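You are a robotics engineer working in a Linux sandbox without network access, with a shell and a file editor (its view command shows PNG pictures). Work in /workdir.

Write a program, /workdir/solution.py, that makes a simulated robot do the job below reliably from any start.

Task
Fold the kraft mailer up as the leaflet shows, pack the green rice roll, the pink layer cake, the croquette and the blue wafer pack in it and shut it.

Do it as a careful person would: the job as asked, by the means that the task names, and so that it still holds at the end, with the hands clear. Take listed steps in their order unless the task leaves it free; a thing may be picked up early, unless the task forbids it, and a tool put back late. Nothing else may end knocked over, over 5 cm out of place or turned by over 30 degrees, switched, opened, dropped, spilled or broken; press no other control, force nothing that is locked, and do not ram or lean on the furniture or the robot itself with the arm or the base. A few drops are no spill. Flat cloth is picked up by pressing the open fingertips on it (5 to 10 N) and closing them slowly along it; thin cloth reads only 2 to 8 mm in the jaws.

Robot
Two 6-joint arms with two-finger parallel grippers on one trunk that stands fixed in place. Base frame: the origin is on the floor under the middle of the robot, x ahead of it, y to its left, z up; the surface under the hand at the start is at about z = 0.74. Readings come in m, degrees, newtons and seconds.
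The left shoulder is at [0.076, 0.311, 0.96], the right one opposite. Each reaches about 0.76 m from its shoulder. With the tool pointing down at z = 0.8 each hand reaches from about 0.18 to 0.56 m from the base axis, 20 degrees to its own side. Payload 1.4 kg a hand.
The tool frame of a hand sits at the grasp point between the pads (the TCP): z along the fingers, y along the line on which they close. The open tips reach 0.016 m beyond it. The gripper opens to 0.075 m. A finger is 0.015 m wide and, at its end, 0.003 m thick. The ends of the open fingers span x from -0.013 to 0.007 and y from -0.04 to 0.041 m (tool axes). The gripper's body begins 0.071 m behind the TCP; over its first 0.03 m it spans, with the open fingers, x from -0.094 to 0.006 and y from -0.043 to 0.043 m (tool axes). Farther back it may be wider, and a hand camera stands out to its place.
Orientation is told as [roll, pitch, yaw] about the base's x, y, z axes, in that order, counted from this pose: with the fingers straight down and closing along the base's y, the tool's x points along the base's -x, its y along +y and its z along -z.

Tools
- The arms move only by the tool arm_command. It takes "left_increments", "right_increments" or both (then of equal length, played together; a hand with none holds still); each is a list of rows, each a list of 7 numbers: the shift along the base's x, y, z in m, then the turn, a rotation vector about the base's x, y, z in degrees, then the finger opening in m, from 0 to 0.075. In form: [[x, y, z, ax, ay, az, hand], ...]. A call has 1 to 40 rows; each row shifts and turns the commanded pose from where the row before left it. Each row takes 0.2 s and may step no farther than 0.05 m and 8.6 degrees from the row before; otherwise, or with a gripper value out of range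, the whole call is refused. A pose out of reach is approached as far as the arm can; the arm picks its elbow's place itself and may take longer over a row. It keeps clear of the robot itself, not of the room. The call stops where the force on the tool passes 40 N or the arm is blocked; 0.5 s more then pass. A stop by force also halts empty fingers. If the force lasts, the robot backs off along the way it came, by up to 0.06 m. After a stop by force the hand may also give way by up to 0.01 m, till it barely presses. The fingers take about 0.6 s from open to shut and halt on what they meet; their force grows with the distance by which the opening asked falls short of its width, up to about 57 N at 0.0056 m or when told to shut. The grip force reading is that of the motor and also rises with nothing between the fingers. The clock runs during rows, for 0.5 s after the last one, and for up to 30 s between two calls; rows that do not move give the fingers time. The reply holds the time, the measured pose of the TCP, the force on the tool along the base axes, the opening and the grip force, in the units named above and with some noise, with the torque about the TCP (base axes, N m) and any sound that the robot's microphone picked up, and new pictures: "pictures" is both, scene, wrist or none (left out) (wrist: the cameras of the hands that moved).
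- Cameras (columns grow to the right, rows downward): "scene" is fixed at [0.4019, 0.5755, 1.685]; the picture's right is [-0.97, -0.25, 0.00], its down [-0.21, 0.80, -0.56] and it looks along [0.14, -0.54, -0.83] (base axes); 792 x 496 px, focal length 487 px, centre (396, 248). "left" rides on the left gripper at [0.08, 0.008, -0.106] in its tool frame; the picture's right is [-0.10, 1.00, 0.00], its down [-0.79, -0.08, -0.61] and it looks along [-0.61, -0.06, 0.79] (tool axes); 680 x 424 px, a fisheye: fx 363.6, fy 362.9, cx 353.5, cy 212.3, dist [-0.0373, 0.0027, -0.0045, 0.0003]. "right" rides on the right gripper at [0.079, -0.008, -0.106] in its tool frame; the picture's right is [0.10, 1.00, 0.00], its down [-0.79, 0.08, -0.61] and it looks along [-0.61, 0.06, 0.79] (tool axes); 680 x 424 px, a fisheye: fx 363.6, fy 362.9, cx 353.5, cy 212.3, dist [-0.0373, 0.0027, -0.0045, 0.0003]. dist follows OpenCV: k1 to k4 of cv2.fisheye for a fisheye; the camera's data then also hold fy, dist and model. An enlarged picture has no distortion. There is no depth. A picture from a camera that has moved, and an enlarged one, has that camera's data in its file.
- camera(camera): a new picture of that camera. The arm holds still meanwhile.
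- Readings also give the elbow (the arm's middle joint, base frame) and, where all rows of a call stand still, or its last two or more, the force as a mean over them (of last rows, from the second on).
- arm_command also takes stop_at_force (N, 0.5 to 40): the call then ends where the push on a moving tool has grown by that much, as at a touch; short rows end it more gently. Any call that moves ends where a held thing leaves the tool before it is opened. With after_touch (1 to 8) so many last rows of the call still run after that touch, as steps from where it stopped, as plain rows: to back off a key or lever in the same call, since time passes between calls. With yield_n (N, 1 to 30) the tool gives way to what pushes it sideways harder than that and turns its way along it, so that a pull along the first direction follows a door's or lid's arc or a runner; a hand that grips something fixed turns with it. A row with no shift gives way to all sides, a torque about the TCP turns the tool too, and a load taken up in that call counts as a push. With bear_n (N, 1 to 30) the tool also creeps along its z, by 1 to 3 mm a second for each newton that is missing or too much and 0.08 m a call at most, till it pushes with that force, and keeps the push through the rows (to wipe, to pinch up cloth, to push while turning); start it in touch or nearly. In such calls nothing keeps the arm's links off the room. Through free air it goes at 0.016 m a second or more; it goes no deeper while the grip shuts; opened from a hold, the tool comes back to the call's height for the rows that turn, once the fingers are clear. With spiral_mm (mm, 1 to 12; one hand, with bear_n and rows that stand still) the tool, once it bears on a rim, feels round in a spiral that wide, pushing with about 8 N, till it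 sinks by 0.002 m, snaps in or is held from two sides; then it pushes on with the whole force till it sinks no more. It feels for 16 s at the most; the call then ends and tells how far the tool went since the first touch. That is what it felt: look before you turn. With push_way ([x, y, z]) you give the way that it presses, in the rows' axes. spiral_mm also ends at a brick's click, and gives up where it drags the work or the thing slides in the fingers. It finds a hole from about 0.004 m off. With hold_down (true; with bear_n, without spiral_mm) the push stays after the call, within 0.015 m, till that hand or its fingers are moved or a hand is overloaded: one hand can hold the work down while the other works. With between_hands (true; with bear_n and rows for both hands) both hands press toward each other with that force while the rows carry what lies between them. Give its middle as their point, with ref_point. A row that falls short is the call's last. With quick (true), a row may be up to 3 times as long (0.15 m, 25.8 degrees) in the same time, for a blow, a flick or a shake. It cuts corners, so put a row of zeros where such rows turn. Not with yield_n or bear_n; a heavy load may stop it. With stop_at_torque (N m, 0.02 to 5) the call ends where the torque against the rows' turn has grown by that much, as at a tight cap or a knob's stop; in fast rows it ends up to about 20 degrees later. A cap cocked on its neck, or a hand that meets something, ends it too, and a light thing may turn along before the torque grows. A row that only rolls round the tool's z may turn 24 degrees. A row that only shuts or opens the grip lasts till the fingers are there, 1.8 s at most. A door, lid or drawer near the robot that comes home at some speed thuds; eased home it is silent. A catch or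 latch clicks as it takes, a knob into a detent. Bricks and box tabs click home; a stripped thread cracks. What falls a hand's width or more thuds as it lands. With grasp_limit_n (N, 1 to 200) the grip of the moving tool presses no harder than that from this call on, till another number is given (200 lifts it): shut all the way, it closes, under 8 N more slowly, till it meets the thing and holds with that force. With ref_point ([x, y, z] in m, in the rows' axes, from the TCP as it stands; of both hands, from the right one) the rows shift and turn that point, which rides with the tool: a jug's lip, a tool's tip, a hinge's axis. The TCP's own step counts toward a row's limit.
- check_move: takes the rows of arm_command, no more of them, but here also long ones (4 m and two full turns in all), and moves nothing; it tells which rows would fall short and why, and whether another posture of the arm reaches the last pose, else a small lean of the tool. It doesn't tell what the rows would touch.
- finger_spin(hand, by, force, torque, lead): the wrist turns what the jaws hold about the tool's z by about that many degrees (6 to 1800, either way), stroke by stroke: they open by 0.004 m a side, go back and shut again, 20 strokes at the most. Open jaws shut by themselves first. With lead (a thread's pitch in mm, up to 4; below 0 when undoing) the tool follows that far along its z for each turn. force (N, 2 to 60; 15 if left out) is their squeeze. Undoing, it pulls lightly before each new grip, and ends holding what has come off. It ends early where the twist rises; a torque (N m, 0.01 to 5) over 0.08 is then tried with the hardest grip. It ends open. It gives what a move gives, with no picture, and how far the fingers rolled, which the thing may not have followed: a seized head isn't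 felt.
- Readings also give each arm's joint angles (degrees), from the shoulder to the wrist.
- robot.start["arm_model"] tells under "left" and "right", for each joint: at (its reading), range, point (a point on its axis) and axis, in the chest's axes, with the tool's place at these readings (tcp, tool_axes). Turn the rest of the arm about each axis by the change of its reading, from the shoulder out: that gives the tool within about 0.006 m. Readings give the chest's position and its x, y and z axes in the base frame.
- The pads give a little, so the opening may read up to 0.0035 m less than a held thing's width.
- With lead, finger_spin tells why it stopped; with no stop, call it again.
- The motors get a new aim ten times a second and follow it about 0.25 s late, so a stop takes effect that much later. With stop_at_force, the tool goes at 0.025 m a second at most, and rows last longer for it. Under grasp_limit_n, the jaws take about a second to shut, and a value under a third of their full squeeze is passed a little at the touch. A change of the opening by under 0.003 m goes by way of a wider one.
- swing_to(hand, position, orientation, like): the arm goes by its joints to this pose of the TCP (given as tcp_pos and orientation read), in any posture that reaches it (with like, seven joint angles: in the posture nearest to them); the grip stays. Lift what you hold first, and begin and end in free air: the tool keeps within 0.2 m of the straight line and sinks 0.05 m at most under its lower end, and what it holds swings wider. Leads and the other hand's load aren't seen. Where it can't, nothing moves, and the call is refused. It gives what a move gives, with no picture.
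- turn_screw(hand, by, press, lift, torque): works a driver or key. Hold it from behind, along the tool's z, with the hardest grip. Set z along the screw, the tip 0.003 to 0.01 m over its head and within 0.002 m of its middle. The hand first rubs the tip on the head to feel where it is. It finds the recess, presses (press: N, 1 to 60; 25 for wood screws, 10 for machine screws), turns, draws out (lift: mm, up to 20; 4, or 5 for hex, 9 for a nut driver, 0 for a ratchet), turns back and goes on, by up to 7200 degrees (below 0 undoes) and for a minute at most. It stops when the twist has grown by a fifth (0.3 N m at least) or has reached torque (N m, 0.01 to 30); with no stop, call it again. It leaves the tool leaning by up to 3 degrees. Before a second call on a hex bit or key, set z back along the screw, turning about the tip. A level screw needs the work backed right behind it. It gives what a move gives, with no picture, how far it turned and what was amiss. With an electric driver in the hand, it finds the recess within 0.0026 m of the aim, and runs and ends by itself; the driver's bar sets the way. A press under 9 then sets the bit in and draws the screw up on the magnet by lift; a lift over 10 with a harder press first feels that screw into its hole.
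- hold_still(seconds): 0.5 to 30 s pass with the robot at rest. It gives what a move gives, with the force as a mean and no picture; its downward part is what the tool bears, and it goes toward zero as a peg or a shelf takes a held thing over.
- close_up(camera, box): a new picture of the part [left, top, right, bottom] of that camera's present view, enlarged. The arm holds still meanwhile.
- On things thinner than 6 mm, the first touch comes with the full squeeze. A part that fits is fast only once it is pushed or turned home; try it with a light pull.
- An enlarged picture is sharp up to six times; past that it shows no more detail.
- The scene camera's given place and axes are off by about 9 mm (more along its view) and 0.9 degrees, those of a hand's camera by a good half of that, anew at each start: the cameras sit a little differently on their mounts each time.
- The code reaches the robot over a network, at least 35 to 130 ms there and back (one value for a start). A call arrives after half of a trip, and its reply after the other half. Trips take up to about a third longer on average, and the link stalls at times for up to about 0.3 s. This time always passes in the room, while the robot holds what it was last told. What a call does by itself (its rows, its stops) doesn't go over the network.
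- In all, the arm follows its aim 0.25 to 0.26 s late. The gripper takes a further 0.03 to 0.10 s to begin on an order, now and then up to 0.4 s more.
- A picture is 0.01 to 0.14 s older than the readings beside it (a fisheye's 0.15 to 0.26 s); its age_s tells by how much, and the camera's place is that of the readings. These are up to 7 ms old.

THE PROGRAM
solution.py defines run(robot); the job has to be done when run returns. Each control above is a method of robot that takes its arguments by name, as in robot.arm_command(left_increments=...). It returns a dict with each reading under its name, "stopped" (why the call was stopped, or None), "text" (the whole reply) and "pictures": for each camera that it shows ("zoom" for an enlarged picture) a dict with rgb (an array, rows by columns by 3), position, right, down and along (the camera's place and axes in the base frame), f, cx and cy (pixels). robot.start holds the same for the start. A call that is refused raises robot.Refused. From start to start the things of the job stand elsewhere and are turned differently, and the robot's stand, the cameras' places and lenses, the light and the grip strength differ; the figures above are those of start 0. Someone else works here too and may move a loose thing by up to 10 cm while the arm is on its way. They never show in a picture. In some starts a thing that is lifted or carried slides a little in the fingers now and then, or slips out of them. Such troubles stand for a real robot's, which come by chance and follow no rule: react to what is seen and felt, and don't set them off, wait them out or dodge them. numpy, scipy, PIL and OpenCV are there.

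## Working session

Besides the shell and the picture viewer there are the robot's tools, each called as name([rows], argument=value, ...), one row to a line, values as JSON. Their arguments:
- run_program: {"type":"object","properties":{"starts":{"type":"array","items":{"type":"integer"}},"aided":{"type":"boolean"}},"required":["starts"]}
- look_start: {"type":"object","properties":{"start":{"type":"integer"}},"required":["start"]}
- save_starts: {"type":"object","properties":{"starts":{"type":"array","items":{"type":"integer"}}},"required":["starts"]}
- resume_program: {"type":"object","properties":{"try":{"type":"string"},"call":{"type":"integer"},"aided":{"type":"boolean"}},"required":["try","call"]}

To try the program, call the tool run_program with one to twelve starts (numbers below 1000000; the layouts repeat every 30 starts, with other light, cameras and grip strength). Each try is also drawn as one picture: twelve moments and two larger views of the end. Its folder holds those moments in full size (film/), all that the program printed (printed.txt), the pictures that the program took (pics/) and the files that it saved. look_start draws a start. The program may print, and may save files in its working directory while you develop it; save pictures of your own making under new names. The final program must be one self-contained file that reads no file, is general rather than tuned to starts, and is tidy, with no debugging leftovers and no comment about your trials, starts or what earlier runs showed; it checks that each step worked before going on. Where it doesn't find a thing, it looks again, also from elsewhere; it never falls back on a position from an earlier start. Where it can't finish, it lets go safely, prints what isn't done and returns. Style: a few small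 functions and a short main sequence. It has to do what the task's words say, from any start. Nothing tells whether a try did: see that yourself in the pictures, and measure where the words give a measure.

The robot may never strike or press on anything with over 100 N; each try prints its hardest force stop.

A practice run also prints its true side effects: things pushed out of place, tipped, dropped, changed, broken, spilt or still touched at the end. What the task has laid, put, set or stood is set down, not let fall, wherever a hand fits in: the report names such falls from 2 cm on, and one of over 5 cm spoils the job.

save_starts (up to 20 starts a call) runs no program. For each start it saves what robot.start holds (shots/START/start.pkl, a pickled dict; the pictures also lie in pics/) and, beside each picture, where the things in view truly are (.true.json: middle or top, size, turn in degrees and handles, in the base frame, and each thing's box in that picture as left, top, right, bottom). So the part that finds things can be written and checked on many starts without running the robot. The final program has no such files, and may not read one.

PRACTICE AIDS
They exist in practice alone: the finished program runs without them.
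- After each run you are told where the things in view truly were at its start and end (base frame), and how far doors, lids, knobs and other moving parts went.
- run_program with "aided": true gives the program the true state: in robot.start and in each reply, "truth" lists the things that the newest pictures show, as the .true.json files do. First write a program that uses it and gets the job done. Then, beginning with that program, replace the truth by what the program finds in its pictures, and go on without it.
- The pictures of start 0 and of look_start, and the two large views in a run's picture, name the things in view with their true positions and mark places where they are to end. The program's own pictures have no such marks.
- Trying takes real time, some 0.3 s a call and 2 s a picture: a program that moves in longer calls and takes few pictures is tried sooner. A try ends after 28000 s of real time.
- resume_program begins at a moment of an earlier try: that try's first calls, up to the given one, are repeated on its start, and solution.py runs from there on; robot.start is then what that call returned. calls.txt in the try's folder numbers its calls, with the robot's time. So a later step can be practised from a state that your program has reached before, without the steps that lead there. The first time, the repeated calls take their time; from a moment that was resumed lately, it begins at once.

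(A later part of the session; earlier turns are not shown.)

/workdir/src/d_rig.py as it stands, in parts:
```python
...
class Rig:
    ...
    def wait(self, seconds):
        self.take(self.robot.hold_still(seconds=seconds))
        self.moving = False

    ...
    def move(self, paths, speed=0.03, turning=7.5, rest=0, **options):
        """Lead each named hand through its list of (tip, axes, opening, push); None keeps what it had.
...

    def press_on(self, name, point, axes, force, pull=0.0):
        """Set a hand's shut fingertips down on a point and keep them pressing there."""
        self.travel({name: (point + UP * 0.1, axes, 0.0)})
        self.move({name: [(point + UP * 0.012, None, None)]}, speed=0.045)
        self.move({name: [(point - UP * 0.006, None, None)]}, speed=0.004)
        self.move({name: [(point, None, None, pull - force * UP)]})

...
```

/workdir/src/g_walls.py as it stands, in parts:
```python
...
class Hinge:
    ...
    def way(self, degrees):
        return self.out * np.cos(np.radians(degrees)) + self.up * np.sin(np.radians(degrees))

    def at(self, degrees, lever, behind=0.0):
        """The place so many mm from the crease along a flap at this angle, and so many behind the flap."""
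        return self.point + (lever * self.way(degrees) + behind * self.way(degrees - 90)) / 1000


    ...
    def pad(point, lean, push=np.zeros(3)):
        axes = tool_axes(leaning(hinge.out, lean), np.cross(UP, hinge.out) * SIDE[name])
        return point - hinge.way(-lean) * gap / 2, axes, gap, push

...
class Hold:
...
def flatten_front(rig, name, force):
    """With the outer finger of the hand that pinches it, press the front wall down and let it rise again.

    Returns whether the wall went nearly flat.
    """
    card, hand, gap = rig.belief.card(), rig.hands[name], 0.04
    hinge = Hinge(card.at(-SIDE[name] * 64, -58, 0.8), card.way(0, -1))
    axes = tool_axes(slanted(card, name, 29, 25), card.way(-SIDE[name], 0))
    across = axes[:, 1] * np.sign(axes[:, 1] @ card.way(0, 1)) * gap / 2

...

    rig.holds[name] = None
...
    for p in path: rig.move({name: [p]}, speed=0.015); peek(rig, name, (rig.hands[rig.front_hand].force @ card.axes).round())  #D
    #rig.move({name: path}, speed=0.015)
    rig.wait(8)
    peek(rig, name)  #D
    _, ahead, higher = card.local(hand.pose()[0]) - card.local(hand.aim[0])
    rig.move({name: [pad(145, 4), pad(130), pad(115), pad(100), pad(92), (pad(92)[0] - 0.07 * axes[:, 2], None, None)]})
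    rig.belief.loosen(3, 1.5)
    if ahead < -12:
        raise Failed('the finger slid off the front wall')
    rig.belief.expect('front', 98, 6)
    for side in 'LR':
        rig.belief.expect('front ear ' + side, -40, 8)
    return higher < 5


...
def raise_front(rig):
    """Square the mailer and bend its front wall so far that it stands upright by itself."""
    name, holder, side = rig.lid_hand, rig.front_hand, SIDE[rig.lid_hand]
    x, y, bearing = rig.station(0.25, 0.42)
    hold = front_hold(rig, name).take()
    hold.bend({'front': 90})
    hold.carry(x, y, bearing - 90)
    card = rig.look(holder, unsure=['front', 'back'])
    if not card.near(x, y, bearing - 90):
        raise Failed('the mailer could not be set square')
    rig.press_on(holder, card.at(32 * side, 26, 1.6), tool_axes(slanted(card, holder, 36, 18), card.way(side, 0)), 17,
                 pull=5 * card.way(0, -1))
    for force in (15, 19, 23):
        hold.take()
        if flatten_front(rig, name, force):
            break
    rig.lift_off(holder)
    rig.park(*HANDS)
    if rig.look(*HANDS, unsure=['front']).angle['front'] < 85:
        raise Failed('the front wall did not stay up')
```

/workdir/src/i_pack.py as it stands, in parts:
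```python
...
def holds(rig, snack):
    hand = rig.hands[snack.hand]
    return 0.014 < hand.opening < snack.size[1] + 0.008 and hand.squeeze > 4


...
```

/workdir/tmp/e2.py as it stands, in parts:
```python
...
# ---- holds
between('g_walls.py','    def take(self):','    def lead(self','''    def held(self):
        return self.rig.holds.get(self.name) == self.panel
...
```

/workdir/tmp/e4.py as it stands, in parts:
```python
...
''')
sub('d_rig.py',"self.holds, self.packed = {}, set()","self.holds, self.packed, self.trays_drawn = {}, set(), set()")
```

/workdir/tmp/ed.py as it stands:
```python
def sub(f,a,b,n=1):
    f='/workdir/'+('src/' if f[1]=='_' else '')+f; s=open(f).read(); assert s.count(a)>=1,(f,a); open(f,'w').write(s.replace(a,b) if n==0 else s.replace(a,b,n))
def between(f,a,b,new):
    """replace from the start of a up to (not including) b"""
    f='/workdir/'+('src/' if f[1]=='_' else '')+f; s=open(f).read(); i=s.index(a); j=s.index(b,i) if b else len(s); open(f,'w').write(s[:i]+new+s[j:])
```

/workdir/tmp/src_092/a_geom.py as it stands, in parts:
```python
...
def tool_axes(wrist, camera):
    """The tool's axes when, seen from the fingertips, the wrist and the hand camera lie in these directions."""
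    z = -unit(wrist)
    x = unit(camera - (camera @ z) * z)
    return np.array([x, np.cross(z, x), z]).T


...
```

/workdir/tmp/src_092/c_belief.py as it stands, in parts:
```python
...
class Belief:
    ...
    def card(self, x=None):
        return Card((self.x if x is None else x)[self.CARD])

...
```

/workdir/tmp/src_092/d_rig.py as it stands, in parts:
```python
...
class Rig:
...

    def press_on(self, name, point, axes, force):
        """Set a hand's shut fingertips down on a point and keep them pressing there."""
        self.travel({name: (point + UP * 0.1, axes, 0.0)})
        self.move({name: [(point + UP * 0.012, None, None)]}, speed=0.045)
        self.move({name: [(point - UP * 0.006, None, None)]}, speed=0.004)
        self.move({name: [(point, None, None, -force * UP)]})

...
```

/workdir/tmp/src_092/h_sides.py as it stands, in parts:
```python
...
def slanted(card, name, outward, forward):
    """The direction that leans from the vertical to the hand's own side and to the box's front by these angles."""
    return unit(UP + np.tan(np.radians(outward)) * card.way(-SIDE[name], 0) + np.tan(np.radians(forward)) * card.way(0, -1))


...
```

resume_program(try="092_start52", call=122, aided=true)

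```text
start 52: the program ran to its end; ended at 388 s after 141 calls; force stops 0; side effects: none; picture: runs/094_start52/film.png
truly, at the start (base frame, m): kraft mailer middle [0.468, 0.099, 0.741], turned -78.0 degrees; green rice roll middle [0.594, 0.393, 0.754], turned -104.0 degrees; kraft mailer inside top [0.472, 0.1, 0.742], turned -78.0 degrees; pink layer cake middle [0.67, 0.368, 0.754], turned -113.0 degrees; croquette middle [0.533, -0.3, 0.754], turned 156.0 degrees; blue wafer pack middle [0.504, -0.375, 0.753], turned 165.0 degrees; kraft mailer right front ear middle [0.405, -0.031, 0.741], turned to -0.0 degrees (shut 90.0, open 0.0); kraft mailer left front ear middle [0.359, 0.195, 0.741], turned to -0.0 degrees (shut 90.0, open 0.0); kraft mailer right wall top middle [0.499, -0.054, 0.741], turned to 0.0 degrees (shut 90.0, open 0.0); kraft mailer right inner wall middle [0.506, -0.086, 0.741], turned to 0.0 degrees (shut 90.0, open 0.0); kraft mailer front wall middle [0.381, 0.082, 0.741], turned to 0.0 degrees (shut 90.0, open 0.0); kraft mailer right outer wall middle [0.493, -0.021, 0.741], turned to -0.0 degrees (shut 90.0, open 0.0); kraft mailer left outer wall middle [0.444, 0.22, 0.741], turned to -0.0 degrees (shut 90.0, open 0.0); kraft mailer left wall top middle [0.437, 0.253, 0.741], turned to 0.0 degrees (shut 90.0, open 0.0); kraft mailer left inner wall middle [0.43, 0.285, 0.741], turned to 0.0 degrees (shut 90.0, open 0.0); kraft mailer right back ear middle [0.577, 0.004, 0.741], turned to 0.0 degrees (shut 90.0, open 0.0)
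truly, at the end (base frame, m): kraft mailer middle [0.437, 0.041, 0.741], turned -94.0 degrees; green rice roll middle [0.594, 0.393, 0.754], turned -104.0 degrees; kraft mailer inside top [0.441, 0.041, 0.742], turned -94.0 degrees; pink layer cake middle [0.67, 0.368, 0.754], turned -113.0 degrees; croquette middle [0.533, -0.3, 0.754], turned 156.0 degrees; blue wafer pack middle [0.504, -0.375, 0.753], turned 165.0 degrees; kraft mailer right lid wing middle [0.518, -0.072, 0.857], turned to 0.6 degrees (shut 90.0, open 0.0); kraft mailer left front ear middle [0.377, 0.161, 0.768], turned to 0.0 degrees (shut 90.0, open 0.0); kraft mailer right inner wall middle [0.422, -0.147, 0.741], turned to -0.1 degrees (shut 90.0, open 0.0); kraft mailer right front ear middle [0.359, -0.068, 0.768], turned to 0.2 degrees (shut 90.0, open 0.0); kraft mailer right wall top middle [0.425, -0.115, 0.741], turned to -0.1 degrees (shut 90.0, open 0.0); kraft mailer left lid wing middle [0.534, 0.141, 0.857], turned to 0.6 degrees (shut 90.0, open 0.0); kraft mailer left inner wall middle [0.452, 0.23, 0.741], turned to -0.0 degrees (shut 90.0, open 0.0); kraft mailer left wall top middle [0.449, 0.197, 0.741], turned to -0.1 degrees (shut 90.0, open 0.0); kraft mailer right outer wall middle [0.427, -0.082, 0.741], turned to 0.1 degrees (shut 90.0, open 0.0); kraft mailer right back ear middle [0.494, -0.079, 0.769], turned to -0.8 degrees (shut 90.0, open 0.0)
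truly, parts that move: kraft mailer right front ear turns from 90 (shut) to 0 (open) degrees: -0 at the start, -0 to 0.3 on the way, 0.2 at the end; kraft mailer left front ear turns from 90 (shut) to 0 (open) degrees: -0 at the start, -0 to -0 on the way, 0 at the end; kraft mailer right wall top turns from 90 (shut) to 0 (open) degrees: 0 at the start, -0.2 to 0 on the way, -0.1 at the end; kraft mailer right inner wall turns from 90 (shut) to 0 (open) degrees: 0 at the start, -0.1 to 0 on the way, -0.1 at the end; kraft mailer front wall turns from 90 (shut) to 0 (open) degrees: 0 at the start, 0 to 117.1 on the way, 67.1 at the end; kraft mailer right outer wall turns from 90 (shut) to 0 (open) degrees: -0 at the start, -0 to 0.6 on the way, 0.1 at the end; kraft mailer left outer wall turns from 90 (shut) to 0 (open) degrees: -0 at the start, -0 to 0.5 on the way, 0.1 at the end; kraft mailer left wall top turns from 90 (shut) to 0 (open) degrees: 0 at the start, -0.1 to 0 on the way, -0.1 at the end
FAILED raise_front the finger slid off the front wall
```

```bash
cd /workdir; cut -c1-200 runs/094_start52/log.txt
```

```text
== raise_front 122
125 l94 0.97 E(448,26,-74) T-E(6,8,2) front 46/47
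take left front [-1.4  0.4  0.4]
131 r216 0.98 E(421,25,-88) T-E(6,6,2) front 89/89
138 peek E(421,25,-88) T-E(8,8,2) front 72/89 | tip [-66. -52.  56.] aim [-64. -44.  62.] F [ 0.  2. -2.] [ 5. -2. 22.]
141 peek E(421,25,-88) T-E(8,8,2) front 90/89 | tip [-66. -36.  59.] aim [-64. -33.  62.] F [-2. -4.  0.] [ 4. -3. 21.]
144 peek E(421,25,-88) T-E(8,8,2) front 108/89 | tip [-67. -23.  54.] aim [-64. -19.  58.] F [-0. -4.  1.] [ 5. -2. 21.]
147 peek E(421,25,-88) T-E(10,9,-0) front 111/89 | tip [-70. -20.  38.] aim [-64.  -7.  51.] F [-1. -7.  3.] [ 4. -1. 21.]
150 peek E(421,25,-88) T-E(14,11,-3) front 106/89 back 78/80 | tip [-76. -19.  22.] aim [-64.   2.  41.] F [-0. -5.  5.] [ 3. -1. 19.]
153 peek E(421,25,-88) T-E(17,12,-4) front 74/89 | tip [-80. -19.  10.] aim [-64.   7.  33.] F [-1. -6.  8.] [ 4. -1. 18.]
156 peek E(421,25,-88) T-E(17,12,-4) front 74/89 | tip [-80. -19.   9.] aim [-64.  10.  27.] F [ -3. -11.  20.] [ 3. -1. 19.]
158 peek E(421,25,-88) T-E(17,12,-4) front 73/89 | tip [-80. -19.   9.] aim [-64.  10.  27.] F [ -3. -11.  20.]
RETRY raise_front the finger slid off the front wall
169 l189 r194 s167 0.76>0.81 JUMP {'yaw': -6, 'back': -8} E(432,34,-95) T-E(5,5,2)
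172 l93 0.99 E(432,33,-94) T-E(5,6,1) front 61/61
take left front [-1.7  2.   1.2]
178 r235 1.00 E(421,30,-87) T-E(5,4,1) front 89/89
185 peek E(421,30,-87) T-E(6,5,1) front 79/89 | tip [-65. -50.  57.] aim [-64. -44.  62.] F [ 0.  2. -2.] [ 5. -3. 21.]
188 peek E(421,30,-87) T-E(6,5,1) front 96/89 | tip [-66. -35.  60.] aim [-64. -33.  62.] F [-1. -2. -1.] [ 5. -3. 21.]
191 peek E(421,30,-87) T-E(6,5,1) front 113/89 | tip [-68. -22.  53.] aim [-64. -19.  58.] F [-0. -4.  0.] [ 5. -4. 22.]
194 peek E(421,30,-87) T-E(8,6,0) front 115/89 | tip [-70. -23.  37.] aim [-64.  -7.  51.] F [-1. -5.  2.] [ 5. -3. 20.]
197 peek E(421,30,-87) T-E(13,9,-4) front 109/89 | tip [-76. -21.  20.] aim [-64.   2.  41.] F [-0. -5.  4.] [ 4. -2. 19.]
200 peek E(421,30,-87) T-E(16,10,-6) front 76/89 | tip [-80. -20.   8.] aim [-64.   7.  33.] F [-2. -7. 10.] [ 3. -0. 19.]
203 peek E(421,30,-87) T-E(16,10,-6) front 76/89 | tip [-80. -20.   7.] aim [-64.  10.  27.] F [ -4. -10.  20.] [ 2. -1. 19.]
205 peek E(421,30,-87) T-E(16,10,-6) front 75/89 | tip [-80. -20.   7.] aim [-64.  10.  27.] F [ -5. -10.  21.]
RETRY raise_front the finger slid off the front wall
216 l188 r194 s165 0.94 E(429,38,-96) T-E(5,4,1)
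219 l91 0.99 E(429,37,-95) T-E(5,5,0) front 65/66 back 76/75
take left front [0.5 1.1 0.4]
225 r242 1.00 E(423,29,-87) T-E(5,3,1) front 89/89
232 peek E(423,29,-87) T-E(5,4,1) front 81/89 | tip [-65. -50.  58.] aim [-64. -44.  62.] F [0. 1. 0.] [ 5. -3. 23.]
235 peek E(423,29,-87) T-E(6,4,1) front 98/89 | tip [-66. -33.  60.] aim [-64. -33.  62.] F [-1. -3.  0.] [ 6. -3. 22.]
238 peek E(423,29,-87) T-E(6,4,1) front 114/89 | tip [-69. -21.  54.] aim [-64. -19.  58.] F [-0. -2.  2.] [ 5. -4. 22.]
241 peek E(423,29,-87) T-E(8,6,-1) front 117/89 | tip [-73. -20.  37.] aim [-64.  -7.  51.] F [-0. -4.  2.] [ 5. -2. 21.]
244 peek E(423,29,-87) T-E(13,8,-4) front 111/89 | tip [-77. -20.  18.] aim [-64.   2.  41.] F [-1. -6.  5.] [ 3. -2. 20.]
247 peek E(423,29,-87) T-E(16,9,-6) front 79/89 | tip [-81. -19.   9.] aim [-64.   7.  33.] F [-2. -7.  9.] [ 4. -1. 19.]
250 peek E(423,29,-87) T-E(16,10,-6) front 79/89 | tip [-81. -20.   7.] aim [-64.  10.  27.] F [ -5. -11.  22.] [ 4. -2. 20.]
252 peek E(423,29,-87) T-E(16,10,-6) front 77/89 | tip [-81. -20.   7.] aim [-64.  10.  27.] F [ -4. -11.  22.]
RETRY raise_front the finger slid off the front wall
263 l196 r194 s172 0.94 E(431,37,-95) T-E(6,4,1)
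FAILED the finger slid off the front wall
```

```bash
cd /workdir/tmp; python - <<'E'
from ed import *
between('g_walls.py',"    def pad(angle, push=0.0, down=0.0, lever=53):","    rig.holds[name] = None\n    path","""    def pad(angle, push=0.0):
        return hinge.at(angle, 51, 2) + across, axes, gap, push * hinge.way(angle + np.interp(angle, [130, 155], [75, 90]))

""")
sub('g_walls.py',"path = [pad(88), pad(100, 2), pad(115, 3, 1), pad(130, 4, 2), pad(145, 7, 2), pad(155, force - 2), pad(163, force)]","path = [pad(88), pad(100, 3.5), pad(115, 4.5), pad(130, 5), pad(145, 7), pad(155, force - 2), pad(163, force)]")
E
sed -n '/^def flatten_front/,/^def crease_front/p' ../src/g_walls.py
```

```text
def flatten_front(rig, name, force):
    """With the outer finger of the hand that pinches it, press the front wall down and let it rise again.

    Returns whether the wall went nearly flat.
    """
    card, hand, gap = rig.belief.card(), rig.hands[name], 0.04
    hinge = Hinge(card.at(-SIDE[name] * 64, -58, 0.8), card.way(0, -1))
    axes = tool_axes(slanted(card, name, 29, 25), card.way(-SIDE[name], 0))
    across = axes[:, 1] * np.sign(axes[:, 1] @ card.way(0, 1)) * gap / 2

    def pad(angle, push=0.0):
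        return hinge.at(angle, 51, 2) + across, axes, gap, push * hinge.way(angle + np.interp(angle, [130, 155], [75, 90]))

    rig.holds[name] = None
    path = [pad(88), pad(100, 3.5), pad(115, 4.5), pad(130, 5), pad(145, 7), pad(155, force - 2), pad(163, force)]
    for p in path: rig.move({name: [p]}, speed=0.015); peek(rig, name, (rig.hands[rig.front_hand].force @ card.axes).round())  #D
    #rig.move({name: path}, speed=0.015)
    rig.wait(8)
    peek(rig, name)  #D
    _, ahead, higher = card.local(hand.pose()[0]) - card.local(hand.aim[0])
    rig.move({name: [pad(145, 4), pad(130), pad(115), pad(100), pad(92), (pad(92)[0] - 0.07 * axes[:, 2], None, None)]})
    rig.belief.loosen(3, 1.5)
    if ahead < -12:
        raise Failed('the finger slid off the front wall')
    rig.belief.expect('front', 98, 6)
    for side in 'LR':
        rig.belief.expect('front ear ' + side, -40, 8)
    return higher < 5


def crease_front(rig):
```

resume_program(try="092_start52", call=122, aided=true)

```text
start 52: the program ran to its end; ended at 380 s after 136 calls; force stops 0; side effects: none; picture: runs/095_start52/film.png
truly, at the start (base frame, m): kraft mailer middle [0.468, 0.099, 0.741], turned -78.0 degrees; green rice roll middle [0.594, 0.393, 0.754], turned -104.0 degrees; kraft mailer inside top [0.472, 0.1, 0.742], turned -78.0 degrees; pink layer cake middle [0.67, 0.368, 0.754], turned -113.0 degrees; croquette middle [0.533, -0.3, 0.754], turned 156.0 degrees; blue wafer pack middle [0.504, -0.375, 0.753], turned 165.0 degrees; kraft mailer right front ear middle [0.405, -0.031, 0.741], turned to -0.0 degrees (shut 90.0, open 0.0); kraft mailer left front ear middle [0.359, 0.195, 0.741], turned to -0.0 degrees (shut 90.0, open 0.0);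 kraft mailer right wall top middle [0.499, -0.054, 0.741], turned to 0.0 degrees (shut 90.0, open 0.0); kraft mailer right inner wall middle [0.506, -0.086, 0.741], turned to 0.0 degrees (shut 90.0, open 0.0); kraft mailer front wall middle [0.381, 0.082, 0.741], turned to 0.0 degrees (shut 90.0, open 0.0); kraft mailer right outer wall middle [0.493, -0.021, 0.741], turned to -0.0 degrees (shut 90.0, open 0.0); kraft mailer left outer wall middle [0.444, 0.22, 0.741], turned to -0.0 degrees (shut 90.0, open 0.0); kraft mailer left wall top middle [0.437, 0.253, 0.741], turned to 0.0 degrees (shut 90.0, open 0.0); kraft mailer left inner wall middle [0.43, 0.285, 0.741], turned to 0.0 degrees (shut 90.0, open 0.0); kraft mailer right back ear middle [0.577, 0.004, 0.741], turned to 0.0 degrees (shut 90.0, open 0.0)
truly, at the end (base frame, m): kraft mailer middle [0.433, 0.033, 0.741], turned -91.0 degrees; green rice roll middle [0.594, 0.393, 0.754], turned -104.0 degrees; kraft mailer inside top [0.437, 0.033, 0.742], turned -91.0 degrees; pink layer cake middle [0.67, 0.368, 0.754], turned -113.0 degrees; croquette middle [0.533, -0.3, 0.754], turned 156.0 degrees; blue wafer pack middle [0.504, -0.375, 0.753], turned 165.0 degrees; kraft mailer right lid wing middle [0.519, -0.075, 0.858], turned to 0.7 degrees (shut 90.0, open 0.0); kraft mailer left front ear middle [0.363, 0.143, 0.772], turned to -43.5 degrees (shut 90.0, open 0.0); kraft mailer right inner wall middle [0.429, -0.156, 0.741], turned to -0.1 degrees (shut 90.0, open 0.0); kraft mailer right front ear middle [0.359, -0.073, 0.772], turned to -43.5 degrees (shut 90.0, open 0.0); kraft mailer left lid wing middle [0.523, 0.139, 0.857], turned to 0.6 degrees (shut 90.0, open 0.0); kraft mailer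 left inner wall middle [0.436, 0.222, 0.741], turned to -0.0 degrees (shut 90.0, open 0.0); kraft mailer right wall top middle [0.43, -0.123, 0.741], turned to -0.1 degrees (shut 90.0, open 0.0); kraft mailer left wall top middle [0.436, 0.19, 0.741], turned to -0.0 degrees (shut 90.0, open 0.0); kraft mailer right outer wall middle [0.431, -0.09, 0.741], turned to 0.1 degrees (shut 90.0, open 0.0); kraft mailer right back ear middle [0.497, -0.083, 0.769], turned to -0.8 degrees (shut 90.0, open 0.0)
truly, parts that move: kraft mailer right front ear turns from 90 (shut) to 0 (open) degrees: -0 at the start, -77.3 to 0.3 on the way, -43.5 at the end; kraft mailer left front ear turns from 90 (shut) to 0 (open) degrees: -0 at the start, -77.3 to -0 on the way, -43.5 at the end; kraft mailer right wall top turns from 90 (shut) to 0 (open) degrees: 0 at the start, -0.1 to 0 on the way, -0.1 at the end; kraft mailer right inner wall turns from 90 (shut) to 0 (open) degrees: 0 at the start, -0.1 to 0 on the way, -0.1 at the end; kraft mailer front wall turns from 90 (shut) to 0 (open) degrees: 0 at the start, 0 to 163.3 on the way, 97.5 at the end; kraft mailer right outer wall turns from 90 (shut) to 0 (open) degrees: -0 at the start, -0 to 0.7 on the way, 0.1 at the end; kraft mailer left outer wall turns from 90 (shut) to 0 (open) degrees: -0 at the start, -0 to 0.5 on the way, 0.1 at the end; kraft mailer left wall top turns from 90 (shut) to 0 (open) degrees: 0 at the start, -0.1 to 0 on the way, -0 at the end
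DONE
```

```bash
cd /workdir; cut -c1-200 $(ls -d runs/*_start52 | tail -1)/log.txt
```

```text
== raise_front 122
125 l94 0.98 E(448,26,-74) T-E(6,8,2) front 46/47
take left front [-2.5  0.3  0.1]
131 r207 0.98 E(421,27,-88) T-E(6,6,2) front 89/89
138 peek E(421,27,-88) T-E(7,7,2) front 71/89 | tip [-66. -53.  54.] aim [-64. -44.  60.] F [ 1.  1. -1.] [ 4. -2. 22.]
141 peek E(421,27,-88) T-E(8,7,1) front 94/89 | tip [-67. -32.  59.] aim [-64. -33.  60.] F [-2. -4. -0.] [ 5. -2. 22.]
144 peek E(421,27,-88) T-E(8,7,1) front 111/89 | tip [-68. -18.  57.] aim [-64. -20.  56.] F [ 0. -5.  0.] [ 4. -2. 20.]
147 peek E(421,27,-88) T-E(12,9,-2) front 112/89 | tip [-68. -12.  46.] aim [-64.  -9.  50.] F [-1. -7.  2.] [ 3. -2. 20.]
150 peek E(421,27,-88) T-E(16,10,-4) front 112/89 | tip [-73. -13.  28.] aim [-64.   1.  40.] F [-0. -5.  3.] [ 4. -2. 18.]
153 peek E(421,27,-88) T-E(18,11,-5) front 75/89 | tip [-80. -17.  10.] aim [-64.   6.  33.] F [-2. -7.  9.] [ 3. -1. 18.]
156 peek E(421,27,-88) T-E(18,11,-5) front 74/89 | tip [-80. -17.   9.] aim [-64.   8.  26.] F [ -4. -11.  19.] [ 4. -1. 19.]
158 peek E(421,27,-88) T-E(18,11,-5) front 73/89 | tip [-80. -17.   9.] aim [-64.   8.  26.] F [ -3. -11.  20.]
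RETRY raise_front the finger slid off the front wall
169 l189 r186 s162 0.76>0.83 JUMP {'yaw': -6, 'back': -8} E(432,35,-96) T-E(5,5,1)
172 l96 0.99 E(431,34,-95) T-E(6,6,0) front 63/64 back 78/78
take left front [-1.9  1.5  1.9]
178 r236 1.00 E(421,29,-87) T-E(5,4,1) front 89/89
185 peek E(421,29,-87) T-E(6,5,1) front 79/89 | tip [-65. -50.  56.] aim [-64. -44.  60.] F [ 2.  3. -2.] [ 5. -2. 23.]
188 peek E(421,29,-87) T-E(7,6,1) front 101/89 | tip [-67. -29.  62.] aim [-64. -33.  60.] F [-0. -4.  1.] [ 4. -2. 22.]
191 peek E(421,29,-87) T-E(7,6,1) front 114/89 | tip [-68. -17.  58.] aim [-64. -20.  56.] F [-1. -4.  1.] [ 4. -2. 22.]
194 peek E(421,29,-87) T-E(11,8,-2) front 115/89 | tip [-67. -13.  47.] aim [-64.  -9.  50.] F [-0. -7.  2.] [ 3. -1. 21.]
197 peek E(421,29,-87) T-E(14,9,-4) front 116/89 | tip [-74. -16.  24.] aim [-64.   1.  40.] F [-1. -5.  2.] [ 3. -2. 20.]
200 peek E(421,29,-87) T-E(16,10,-5) front 77/89 | tip [-80. -20.   9.] aim [-64.   6.  33.] F [-1. -7. 10.] [ 4. -1. 18.]
203 peek E(421,29,-87) T-E(16,10,-5) front 77/89 | tip [-80. -20.   7.] aim [-64.   8.  26.] F [ -4. -12.  21.] [ 2. -1. 18.]
205 peek E(421,29,-87) T-E(16,10,-5) front 76/89 | tip [-80. -20.   7.] aim [-64.   8.  26.] F [ -5. -11.  22.]
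RETRY raise_front the finger slid off the front wall
216 l191 r190 s167 0.94 E(430,36,-96) T-E(6,5,1)
219 l95 0.99 E(431,35,-95) T-E(5,6,0) front 67/67
take left front [0.1 0.6 0.6]
225 r240 1.00 E(421,29,-87) T-E(6,3,1) front 89/89
232 peek E(421,29,-87) T-E(6,4,1) front 79/89 | tip [-64. -50.  57.] aim [-64. -44.  60.] F [ 2.  2. -2.] [ 6. -3. 23.]
235 peek E(421,29,-87) T-E(6,4,1) front 103/89 | tip [-66. -28.  62.] aim [-64. -33.  60.] F [-1. -2. -0.] [ 5. -2. 22.]
238 peek E(421,29,-87) T-E(6,4,1) front 116/89 | tip [-67. -16.  59.] aim [-64. -20.  56.] F [-1. -4.  1.] [ 5. -3. 22.]
241 peek E(421,29,-87) T-E(9,4,-2) front 119/89 | tip [-68.  -8.  56.] aim [-64.  -9.  50.] F [-2. -9.  9.] [ 5. -4. 22.]
244 peek E(421,29,-87) T-E(12,4,-4) front 141/89 feL -6/0 feR -6/0 | tip [-66.  10.  43.] aim [-64.   1.  40.] F [-0. -3.  5.] [ 4. -0. 18.]
247 peek E(421,29,-87) T-E(12,4,-4) front 152/89 feL -31/0 feR -31/0 | tip [-66.  14.  35.] aim [-64.   6.  33.] F [ 0. -5.  9.] [ 3. -1. 18.]
250 peek E(421,29,-87) T-E(12,4,-4) front 163/89 feL -73/0 feR -73/0 | tip [-65.  17.  26.] aim [-64.   8.  26.] F [-0. -3. 12.] [ 4. -1. 18.]
252 peek E(421,29,-87) T-E(12,4,-4) front 163/89 feL -77/0 feR -77/0 | tip [-65.  18.  25.] aim [-64.   8.  26.] F [ 0. -2. 10.]
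258 l212 r229 0.98 E(427,29,-92) T-E(6,4,1) feL -44/-43 feR -44/-43
== end 258
```

```bash
cd /workdir/tmp; python - <<'E'
from ed import *
sub('g_walls.py',"""card.at(32 * side, 26, 1.6), tool_axes(slanted(card, holder, 36, 18), card.way(side, 0)), 17,
                 pull=5 * card.way(0, -1))""","""card.at(44 * side, 30, 1.6), tool_axes(slanted(card, holder, 30, 8), card.way(side, 0)), 18,
                 pull=3 * card.way(0, -1))""")
E
cd ..; python reach.py "[(-0.3,0.3),(-0.41,0.09,0.24),(-0.18,0.4)]" 2>&1 | cut -c1-250
```

```text
room (-0.3, 0.3) y 0.00 0.00 0.00 edge 0.26
    gaps {'raise_back': 47, 'raise_front': 32, 'first_ears': 39, 'second_ears': 39, 'tuck_in': 34, 'shut_lid': 51}
room (-0.41, 0.09) y -0.15 -0.16 -0.08 edge 0.24
    gaps {'raise_back': 47, 'raise_front': 32, 'first_ears': 39, 'second_ears': 39, 'tuck_in': 34, 'shut_lid': 51}
    ('raise_back', 'r') 0.012 0.450 [-36, 57, 72, 88, 49, -52]
    ('second_ears', 'r') 0.040 0.361 [-26, 19, 127, 21, 47, -118]
    ('right_wing', 'r') 0.007 0.479 [-6, 46, 58, 88, 61, -1]
room (-0.18, 0.4) y 0.07 0.07 0.00 edge 0.26
    gaps {'raise_back': 47, 'raise_front': 32, 'first_ears': 39, 'second_ears': 39, 'tuck_in': 34, 'shut_lid': 51}
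```

resume_program(try="092_start52", call=122, aided=true)

```text
start 52: the program ran to its end; ended at 271 s after 42 calls; force stops 0; side effects: none; picture: runs/096_start52/film.png
truly, at the start (base frame, m): kraft mailer middle [0.468, 0.099, 0.741], turned -78.0 degrees; green rice roll middle [0.594, 0.393, 0.754], turned -104.0 degrees; kraft mailer inside top [0.472, 0.1, 0.742], turned -78.0 degrees; pink layer cake middle [0.67, 0.368, 0.754], turned -113.0 degrees; croquette middle [0.533, -0.3, 0.754], turned 156.0 degrees; blue wafer pack middle [0.504, -0.375, 0.753], turned 165.0 degrees; kraft mailer right front ear middle [0.405, -0.031, 0.741], turned to -0.0 degrees (shut 90.0, open 0.0); kraft mailer left front ear middle [0.359, 0.195, 0.741], turned to -0.0 degrees (shut 90.0, open 0.0); kraft mailer right wall top middle [0.499, -0.054, 0.741], turned to 0.0 degrees (shut 90.0, open 0.0); kraft mailer right inner wall middle [0.506, -0.086, 0.741], turned to 0.0 degrees (shut 90.0, open 0.0); kraft mailer front wall middle [0.381, 0.082, 0.741], turned to 0.0 degrees (shut 90.0, open 0.0); kraft mailer right outer wall middle [0.493, -0.021, 0.741], turned to -0.0 degrees (shut 90.0, open 0.0); kraft mailer left outer wall middle [0.444, 0.22, 0.741], turned to -0.0 degrees (shut 90.0, open 0.0); kraft mailer left wall top middle [0.437, 0.253, 0.741], turned to 0.0 degrees (shut 90.0, open 0.0); kraft mailer left inner wall middle [0.43, 0.285, 0.741], turned to 0.0 degrees (shut 90.0, open 0.0); kraft mailer right back ear middle [0.577, 0.004, 0.741], turned to 0.0 degrees (shut 90.0, open 0.0)
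truly, at the end (base frame, m): kraft mailer middle [0.429, 0.034, 0.741], turned -86.0 degrees; green rice roll middle [0.594, 0.393, 0.754], turned -104.0 degrees; kraft mailer inside top [0.433, 0.034, 0.742], turned -86.0 degrees; pink layer cake middle [0.67, 0.368, 0.754], turned -113.0 degrees; croquette middle [0.533, -0.3, 0.754], turned 156.0 degrees; blue wafer pack middle [0.504, -0.375, 0.753], turned 165.0 degrees; kraft mailer left lid wing middle [0.502, 0.146, 0.859], turned to 0.6 degrees (shut 90.0, open 0.0); kraft mailer right lid wing middle [0.516, -0.068, 0.859], turned to 0.7 degrees (shut 90.0, open 0.0); kraft mailer right front ear middle [0.364, -0.078, 0.773], turned to -45.9 degrees (shut 90.0, open 0.0); kraft mailer left inner wall middle [0.416, 0.222, 0.741], turned to -0.0 degrees (shut 90.0, open 0.0); kraft mailer right inner wall middle [0.441, -0.155, 0.741], turned to -0.0 degrees (shut 90.0, open 0.0); kraft mailer left front ear middle [0.35, 0.137, 0.773], turned to -43.6 degrees (shut 90.0, open 0.0); kraft mailer right wall top middle [0.439, -0.122, 0.741], turned to -0.0 degrees (shut 90.0, open 0.0); kraft mailer left wall top middle [0.418, 0.19, 0.741], turned to -0.1 degrees (shut 90.0, open 0.0); kraft mailer right outer wall middle [0.437, -0.089, 0.741], turned to 0.0 degrees (shut 90.0, open 0.0); kraft mailer left outer wall middle [0.421, 0.156, 0.741], turned to 0.1 degrees (shut 90.0, open 0.0)
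truly, parts that move: kraft mailer right front ear turns from 90 (shut) to 0 (open) degrees: -0 at the start, -80.8 to 0.3 on the way, -45.9 at the end; kraft mailer left front ear turns from 90 (shut) to 0 (open) degrees: -0 at the start, -76.7 to -0 on the way, -43.6 at the end; kraft mailer right wall top turns from 90 (shut) to 0 (open) degrees: 0 at the start, 0 to 0 on the way, -0 at the end; kraft mailer right inner wall turns from 90 (shut) to 0 (open) degrees: 0 at the start, 0 to 0 on the way, -0 at the end; kraft mailer front wall turns from 90 (shut) to 0 (open) degrees: 0 at the start, 0 to 164.5 on the way, 98.3 at the end; kraft mailer right outer wall turns from 90 (shut) to 0 (open) degrees: -0 at the start, -0 to 0.6 on the way, 0 at the end; kraft mailer left outer wall turns from 90 (shut) to 0 (open) degrees: -0 at the start, -0 to 0.1 on the way, 0.1 at the end; kraft mailer left wall top turns from 90 (shut) to 0 (open) degrees: 0 at the start, -0.1 to 0 on the way, -0.1 at the end
DONE
```

```bash
cd /workdir; cut -c1-200 $(ls -d runs/*_start52 | tail -1)/log.txt
```

```text
== raise_front 122
125 l94 0.97 E(448,26,-74) T-E(6,8,2) front 46/47
take left front [-2.5 -0.1  0.2]
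131 r219 0.98 E(421,26,-88) T-E(6,7,2) front 89/89
138 peek E(421,26,-88) T-E(6,7,2) front 73/89 | tip [-66. -53.  54.] aim [-64. -44.  60.] F [ 0.  2. -2.] [ 3. -2. 24.]
141 peek E(421,26,-88) T-E(6,7,2) front 95/89 | tip [-67. -33.  59.] aim [-64. -33.  60.] F [-1. -4. -1.] [ 3. -2. 24.]
144 peek E(421,26,-88) T-E(7,7,2) front 114/89 | tip [-69. -17.  57.] aim [-64. -20.  56.] F [ 0. -4.  1.] [ 2. -2. 23.]
147 peek E(421,26,-88) T-E(7,7,2) front 132/89 | tip [-69.  -4.  50.] aim [-64.  -9.  50.] F [-1. -5.  2.] [ 3. -1. 23.]
150 peek E(421,26,-88) T-E(7,7,2) front 144/89 feL -13/0 feR -13/0 | tip [-69.   2.  41.] aim [-64.   1.  40.] F [-2. -6.  7.] [ 3. -1. 23.]
153 peek E(421,26,-88) T-E(7,7,2) front 160/89 feL -65/0 feR -65/0 | tip [-70.   8.  29.] aim [-64.   6.  33.] F [-1. -4.  8.] [ 3. -2. 23.]
156 peek E(421,26,-88) T-E(7,7,2) front 164/89 feL -77/0 feR -78/0 | tip [-69.   9.  25.] aim [-64.   8.  26.] F [-3. -6. 16.] [ 3. -2. 22.]
158 peek E(421,26,-88) T-E(7,7,2) front 164/89 feL -77/0 feR -81/0 | tip [-69.   9.  24.] aim [-64.   8.  26.] F [-3. -6. 16.]
164 l209 r222 0.98 E(422,28,-88) T-E(7,6,2) feL -44/-43 feR -46/-46
== end 164
```

```bash
cd /workdir/tmp; python - <<'E'
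from ed import *
between('g_walls.py',"    path = [pad(88), pad(100, 3.5)","    rig.wait(8)\n    peek","""    rig.move({name: [pad(88), pad(100, 3), pad(115, 4), pad(130, 4.5), pad(145, 7), pad(155, force - 2), pad(163, force)]},
             speed=0.015)
""")
sub('g_walls.py',"card.way(side, 0)), 18,\n                 pull=3 * card.way(0, -1))","card.way(side, 0)), 16)")
sub('d_rig.py',"def press_on(self, name, point, axes, force, pull=0.0):","def press_on(self, name, point, axes, force):")
sub('d_rig.py',"[(point, None, None, pull - force * UP)]","[(point, None, None, -force * UP)]")
sub('g_walls.py',"push * hinge.way(angle + np.interp(angle, [130, 155], [75, 90]))","push * hinge.way(angle + 85)")
E
cd ..; cat rp.py; python mont.py runs/092_start35 @ov/0147 3 0.62; cat src/b_card.py | sed -n 1,140p
```

```text
import sys,pickle,numpy as np
from tools import montage
run=sys.argv[1]; ims=[];names=[]
for n in sys.argv[2].split(','):
    r=pickle.load(open(f'/workdir/runs/{run}/rec/{int(n):04d}.pkl','rb'))
    for c,p in r['pictures'].items(): ims.append(p['rgb']); names.append(f'{n} {c}')
montage(ims,int(sys.argv[3]),'/workdir/tmp/v.png',float(sys.argv[4]),names)
runs/092_start35 ['0147_left', '0147_right', '0147_scene']
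# ---------------------------------------------------------------- the mailer

def mirrored(half):
    return half + [(-u, v) for u, v in half[::-1] if u]


def die_cut():
    """Each panel's parent, a point on its crease, the way it points from there, and its outline."""
    panels = {
        'base': (None, (0, 0), (0, 1), mirrored([(91.7, -58), (91.7, 58)])),
        'front': ('base', (0, -58), (0, -1),
                  mirrored([(0, -108.5), (5, -109.5), (9.2, -113.6), (11, -118.9), (89.4, -118.9), (89.4, -58)])),
        'back': ('base', (0, 58), (0, 1), mirrored([(89.4, 58), (89.4, 120)])),
        'lid': ('back', (0, 120), (0, 1), mirrored([(83.3, 120), (83.3, 233.8)])),
        'tuck': ('lid', (0, 233.8), (0, 1),
                 mirrored([(79.5, 233.8), (79.5, 267), (78, 276.5), (72.6, 284.6), (65.9, 289.1), (58.2, 290.7)])),
    }
    ear = [(89.4, 59.7), (139, 59.7), (142.8, 64), (142.8, 101.7), (118, 115.8), (89.4, 117.8)]
    for s, side in ((-1, 'L'), (1, 'R')):
        for name, parent, outline in (
                ('front ear', 'front', [(u, -v) for u, v in ear]),
                ('back ear', 'back', ear),
                ('outer', 'base', [(91.7, -58), (153.7, -58), (153.7, 58), (91.7, 58)]),
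                ('top', 'outer ' + side, [(153.7, -55.5), (158.6, -55.3), (158.6, 55.3), (153.7, 55.5)]),
                ('inner', 'top ' + side, [(158.6, -55.3), (218.2, -52.3), (218.2, -41), (220.2, -40), (220.2, -21),
                                          (218.2, -20), (218.2, 20), (220.2, 21), (220.2, 40), (218.2, 41),
                                          (218.2, 52.3), (158.6, 55.3)]),
                ('wing', 'lid', [(83.3, 122.2), (92, 123.3), (100.4, 127), (110.2, 134), (121, 145.4),
                                 (129.2, 156.4), (137.3, 169.5), (137.3, 209.5), (83.3, 229.5)])):
            panels[f'{name} {side}'] = (parent, (s * outline[0][0], 0), (s, 0), [(s * u, v) for u, v in outline])
    return panels


PANELS = die_cut()
NAMES = list(PANELS)
CREASES = NAMES[1:]
HALF_CARD = 0.0008
HUB = (0, 56)


def rim_samples(step=6.0):
    """Points along every panel's rim in the flat blank, their outward directions, and their panels."""
    points, normals, owners = [], [], []
    for k, (_, _, _, outline) in enumerate(PANELS.values()):
        corners = np.array(outline, float)
        sense = np.sign(cv2.contourArea(corners.astype(np.float32), True))
        for a, b in zip(corners, np.roll(corners, -1, 0)):
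            n = int(np.linalg.norm(b - a) / step + 0.4)
            for i in range(n):
                points.append([*(a + (b - a) * (i + 0.5) / n), 0.0])
                normals.append(sense * unit([b[1] - a[1], a[0] - b[0], 0.0]))
                owners.append(k)
    return np.array(points) / 1000, np.array(normals), np.array(owners)


def panel_map():
    """The number of the panel at each half millimetre of the flat blank, or -1."""
    image = np.full((1200, 1200), -1, np.int16)
    for k, (_, _, _, outline) in enumerate(PANELS.values()):
        cv2.fillPoly(image, [np.round((np.array(outline) + 300) * 2).astype(np.int32)], k)
    return image


def lineage():
    """Which creases carry which panels."""
    table = np.zeros((len(NAMES), len(CREASES)), bool)
    for k, name in enumerate(NAMES):
        while name != 'base':
            table[k, CREASES.index(name)] = True
            name = PANELS[name][0]
    return table


RIM, RIM_OUT, RIM_PANEL = rim_samples()
PANEL_MAP = panel_map()
CARRIES = lineage()


class Card:
    """The mailer at a given place (x, y, yaw) with given crease angles, in radians."""

    def __init__(self, state):
        self.origin = np.array([state[0], state[1], TABLE])
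        self.yaw = np.degrees(state[2])
        self.axes = turn(UP * state[2])
        self.angle = dict(zip(CREASES, np.degrees(state[3:])))
        R, t, self.pivots, self.hinges = [self.axes], [self.origin + UP * HALF_CARD], [], []
        for name, angle in zip(CREASES, state[3:]):
            parent, point, way, _ = PANELS[name]
            k = NAMES.index(parent)
            point, axis = np.array([*point, 0.0]) / 1000, np.array([way[1], -way[0], 0.0])
            r = turn(axis * angle)
            self.pivots.append(R[k] @ point + t[k])
            self.hinges.append(R[k] @ axis)
            R.append(R[k] @ r)
            t.append(self.pivots[-1] - R[-1] @ point)
        self.R, self.t = np.array(R), np.array(t)

    def at(self, u, v, z):
        return self.origin + self.axes @ np.array([u, v, z]) / 1000

    def way(self, u, v):
        return self.axes @ unit([u, v, 0])

    def local(self, point):
        return 1000 * (point - self.origin) @ self.axes

    def near(self, x, y, yaw):
        return np.linalg.norm(self.origin[:2] - [x, y]) < 0.03 and abs(wrap(self.yaw - yaw)) < 10

    def on(self, panel, u, v, lift=0.0):
        """Where a point of the flat blank now is; lift is towards the panel's inner face."""
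        k = NAMES.index(panel)
        return self.R[k] @ np.array([u, v, lift]) / 1000 + self.t[k]

    def rim(self):
        R = self.R[RIM_PANEL]
        return (np.einsum('nij,nj->ni', R, RIM) + self.t[RIM_PANEL], np.einsum('nij,nj->ni', R, RIM_OUT), R[:, :, 2])

    def hit(self, eye, directions):
        """The first panel that each ray meets (-1 for none), and how far off."""
        eyes = np.einsum('kji,kj->ki', self.R, eye - self.t)
        d = np.einsum('kji,nj->kni', self.R, directions)
        reach = -eyes[:, None, 2] / np.where(np.abs(d[..., 2]) < 1e-9, 1e-9, d[..., 2])
        cell = np.clip((eyes[:, None, :2] + reach[..., None] * d[..., :2]) * 2000 + 600.5, 0, 1199).astype(int)
        inside = (PANEL_MAP[cell[..., 1], cell[..., 0]] == np.arange(len(NAMES))[:, None]) & (reach > 0)
        reach = np.where(inside, reach, np.inf)
        return np.where(inside.any(0), reach.argmin(0), -1), reach.min(0)

    def motion(self, points, panels):
        """How points of the given panels move with the place and with each crease."""
        J = np.zeros((len(points), 3 + len(CREASES), 3))
        J[:, 0, 0] = J[:, 1, 1] = 1.0
        J[:, 2] = np.cross(UP, points - self.origin)
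        J[:, 3:] = np.cross(self.hinges, points[:, None] - np.array(self.pivots)) * CARRIES[panels][..., None]
        return J
```

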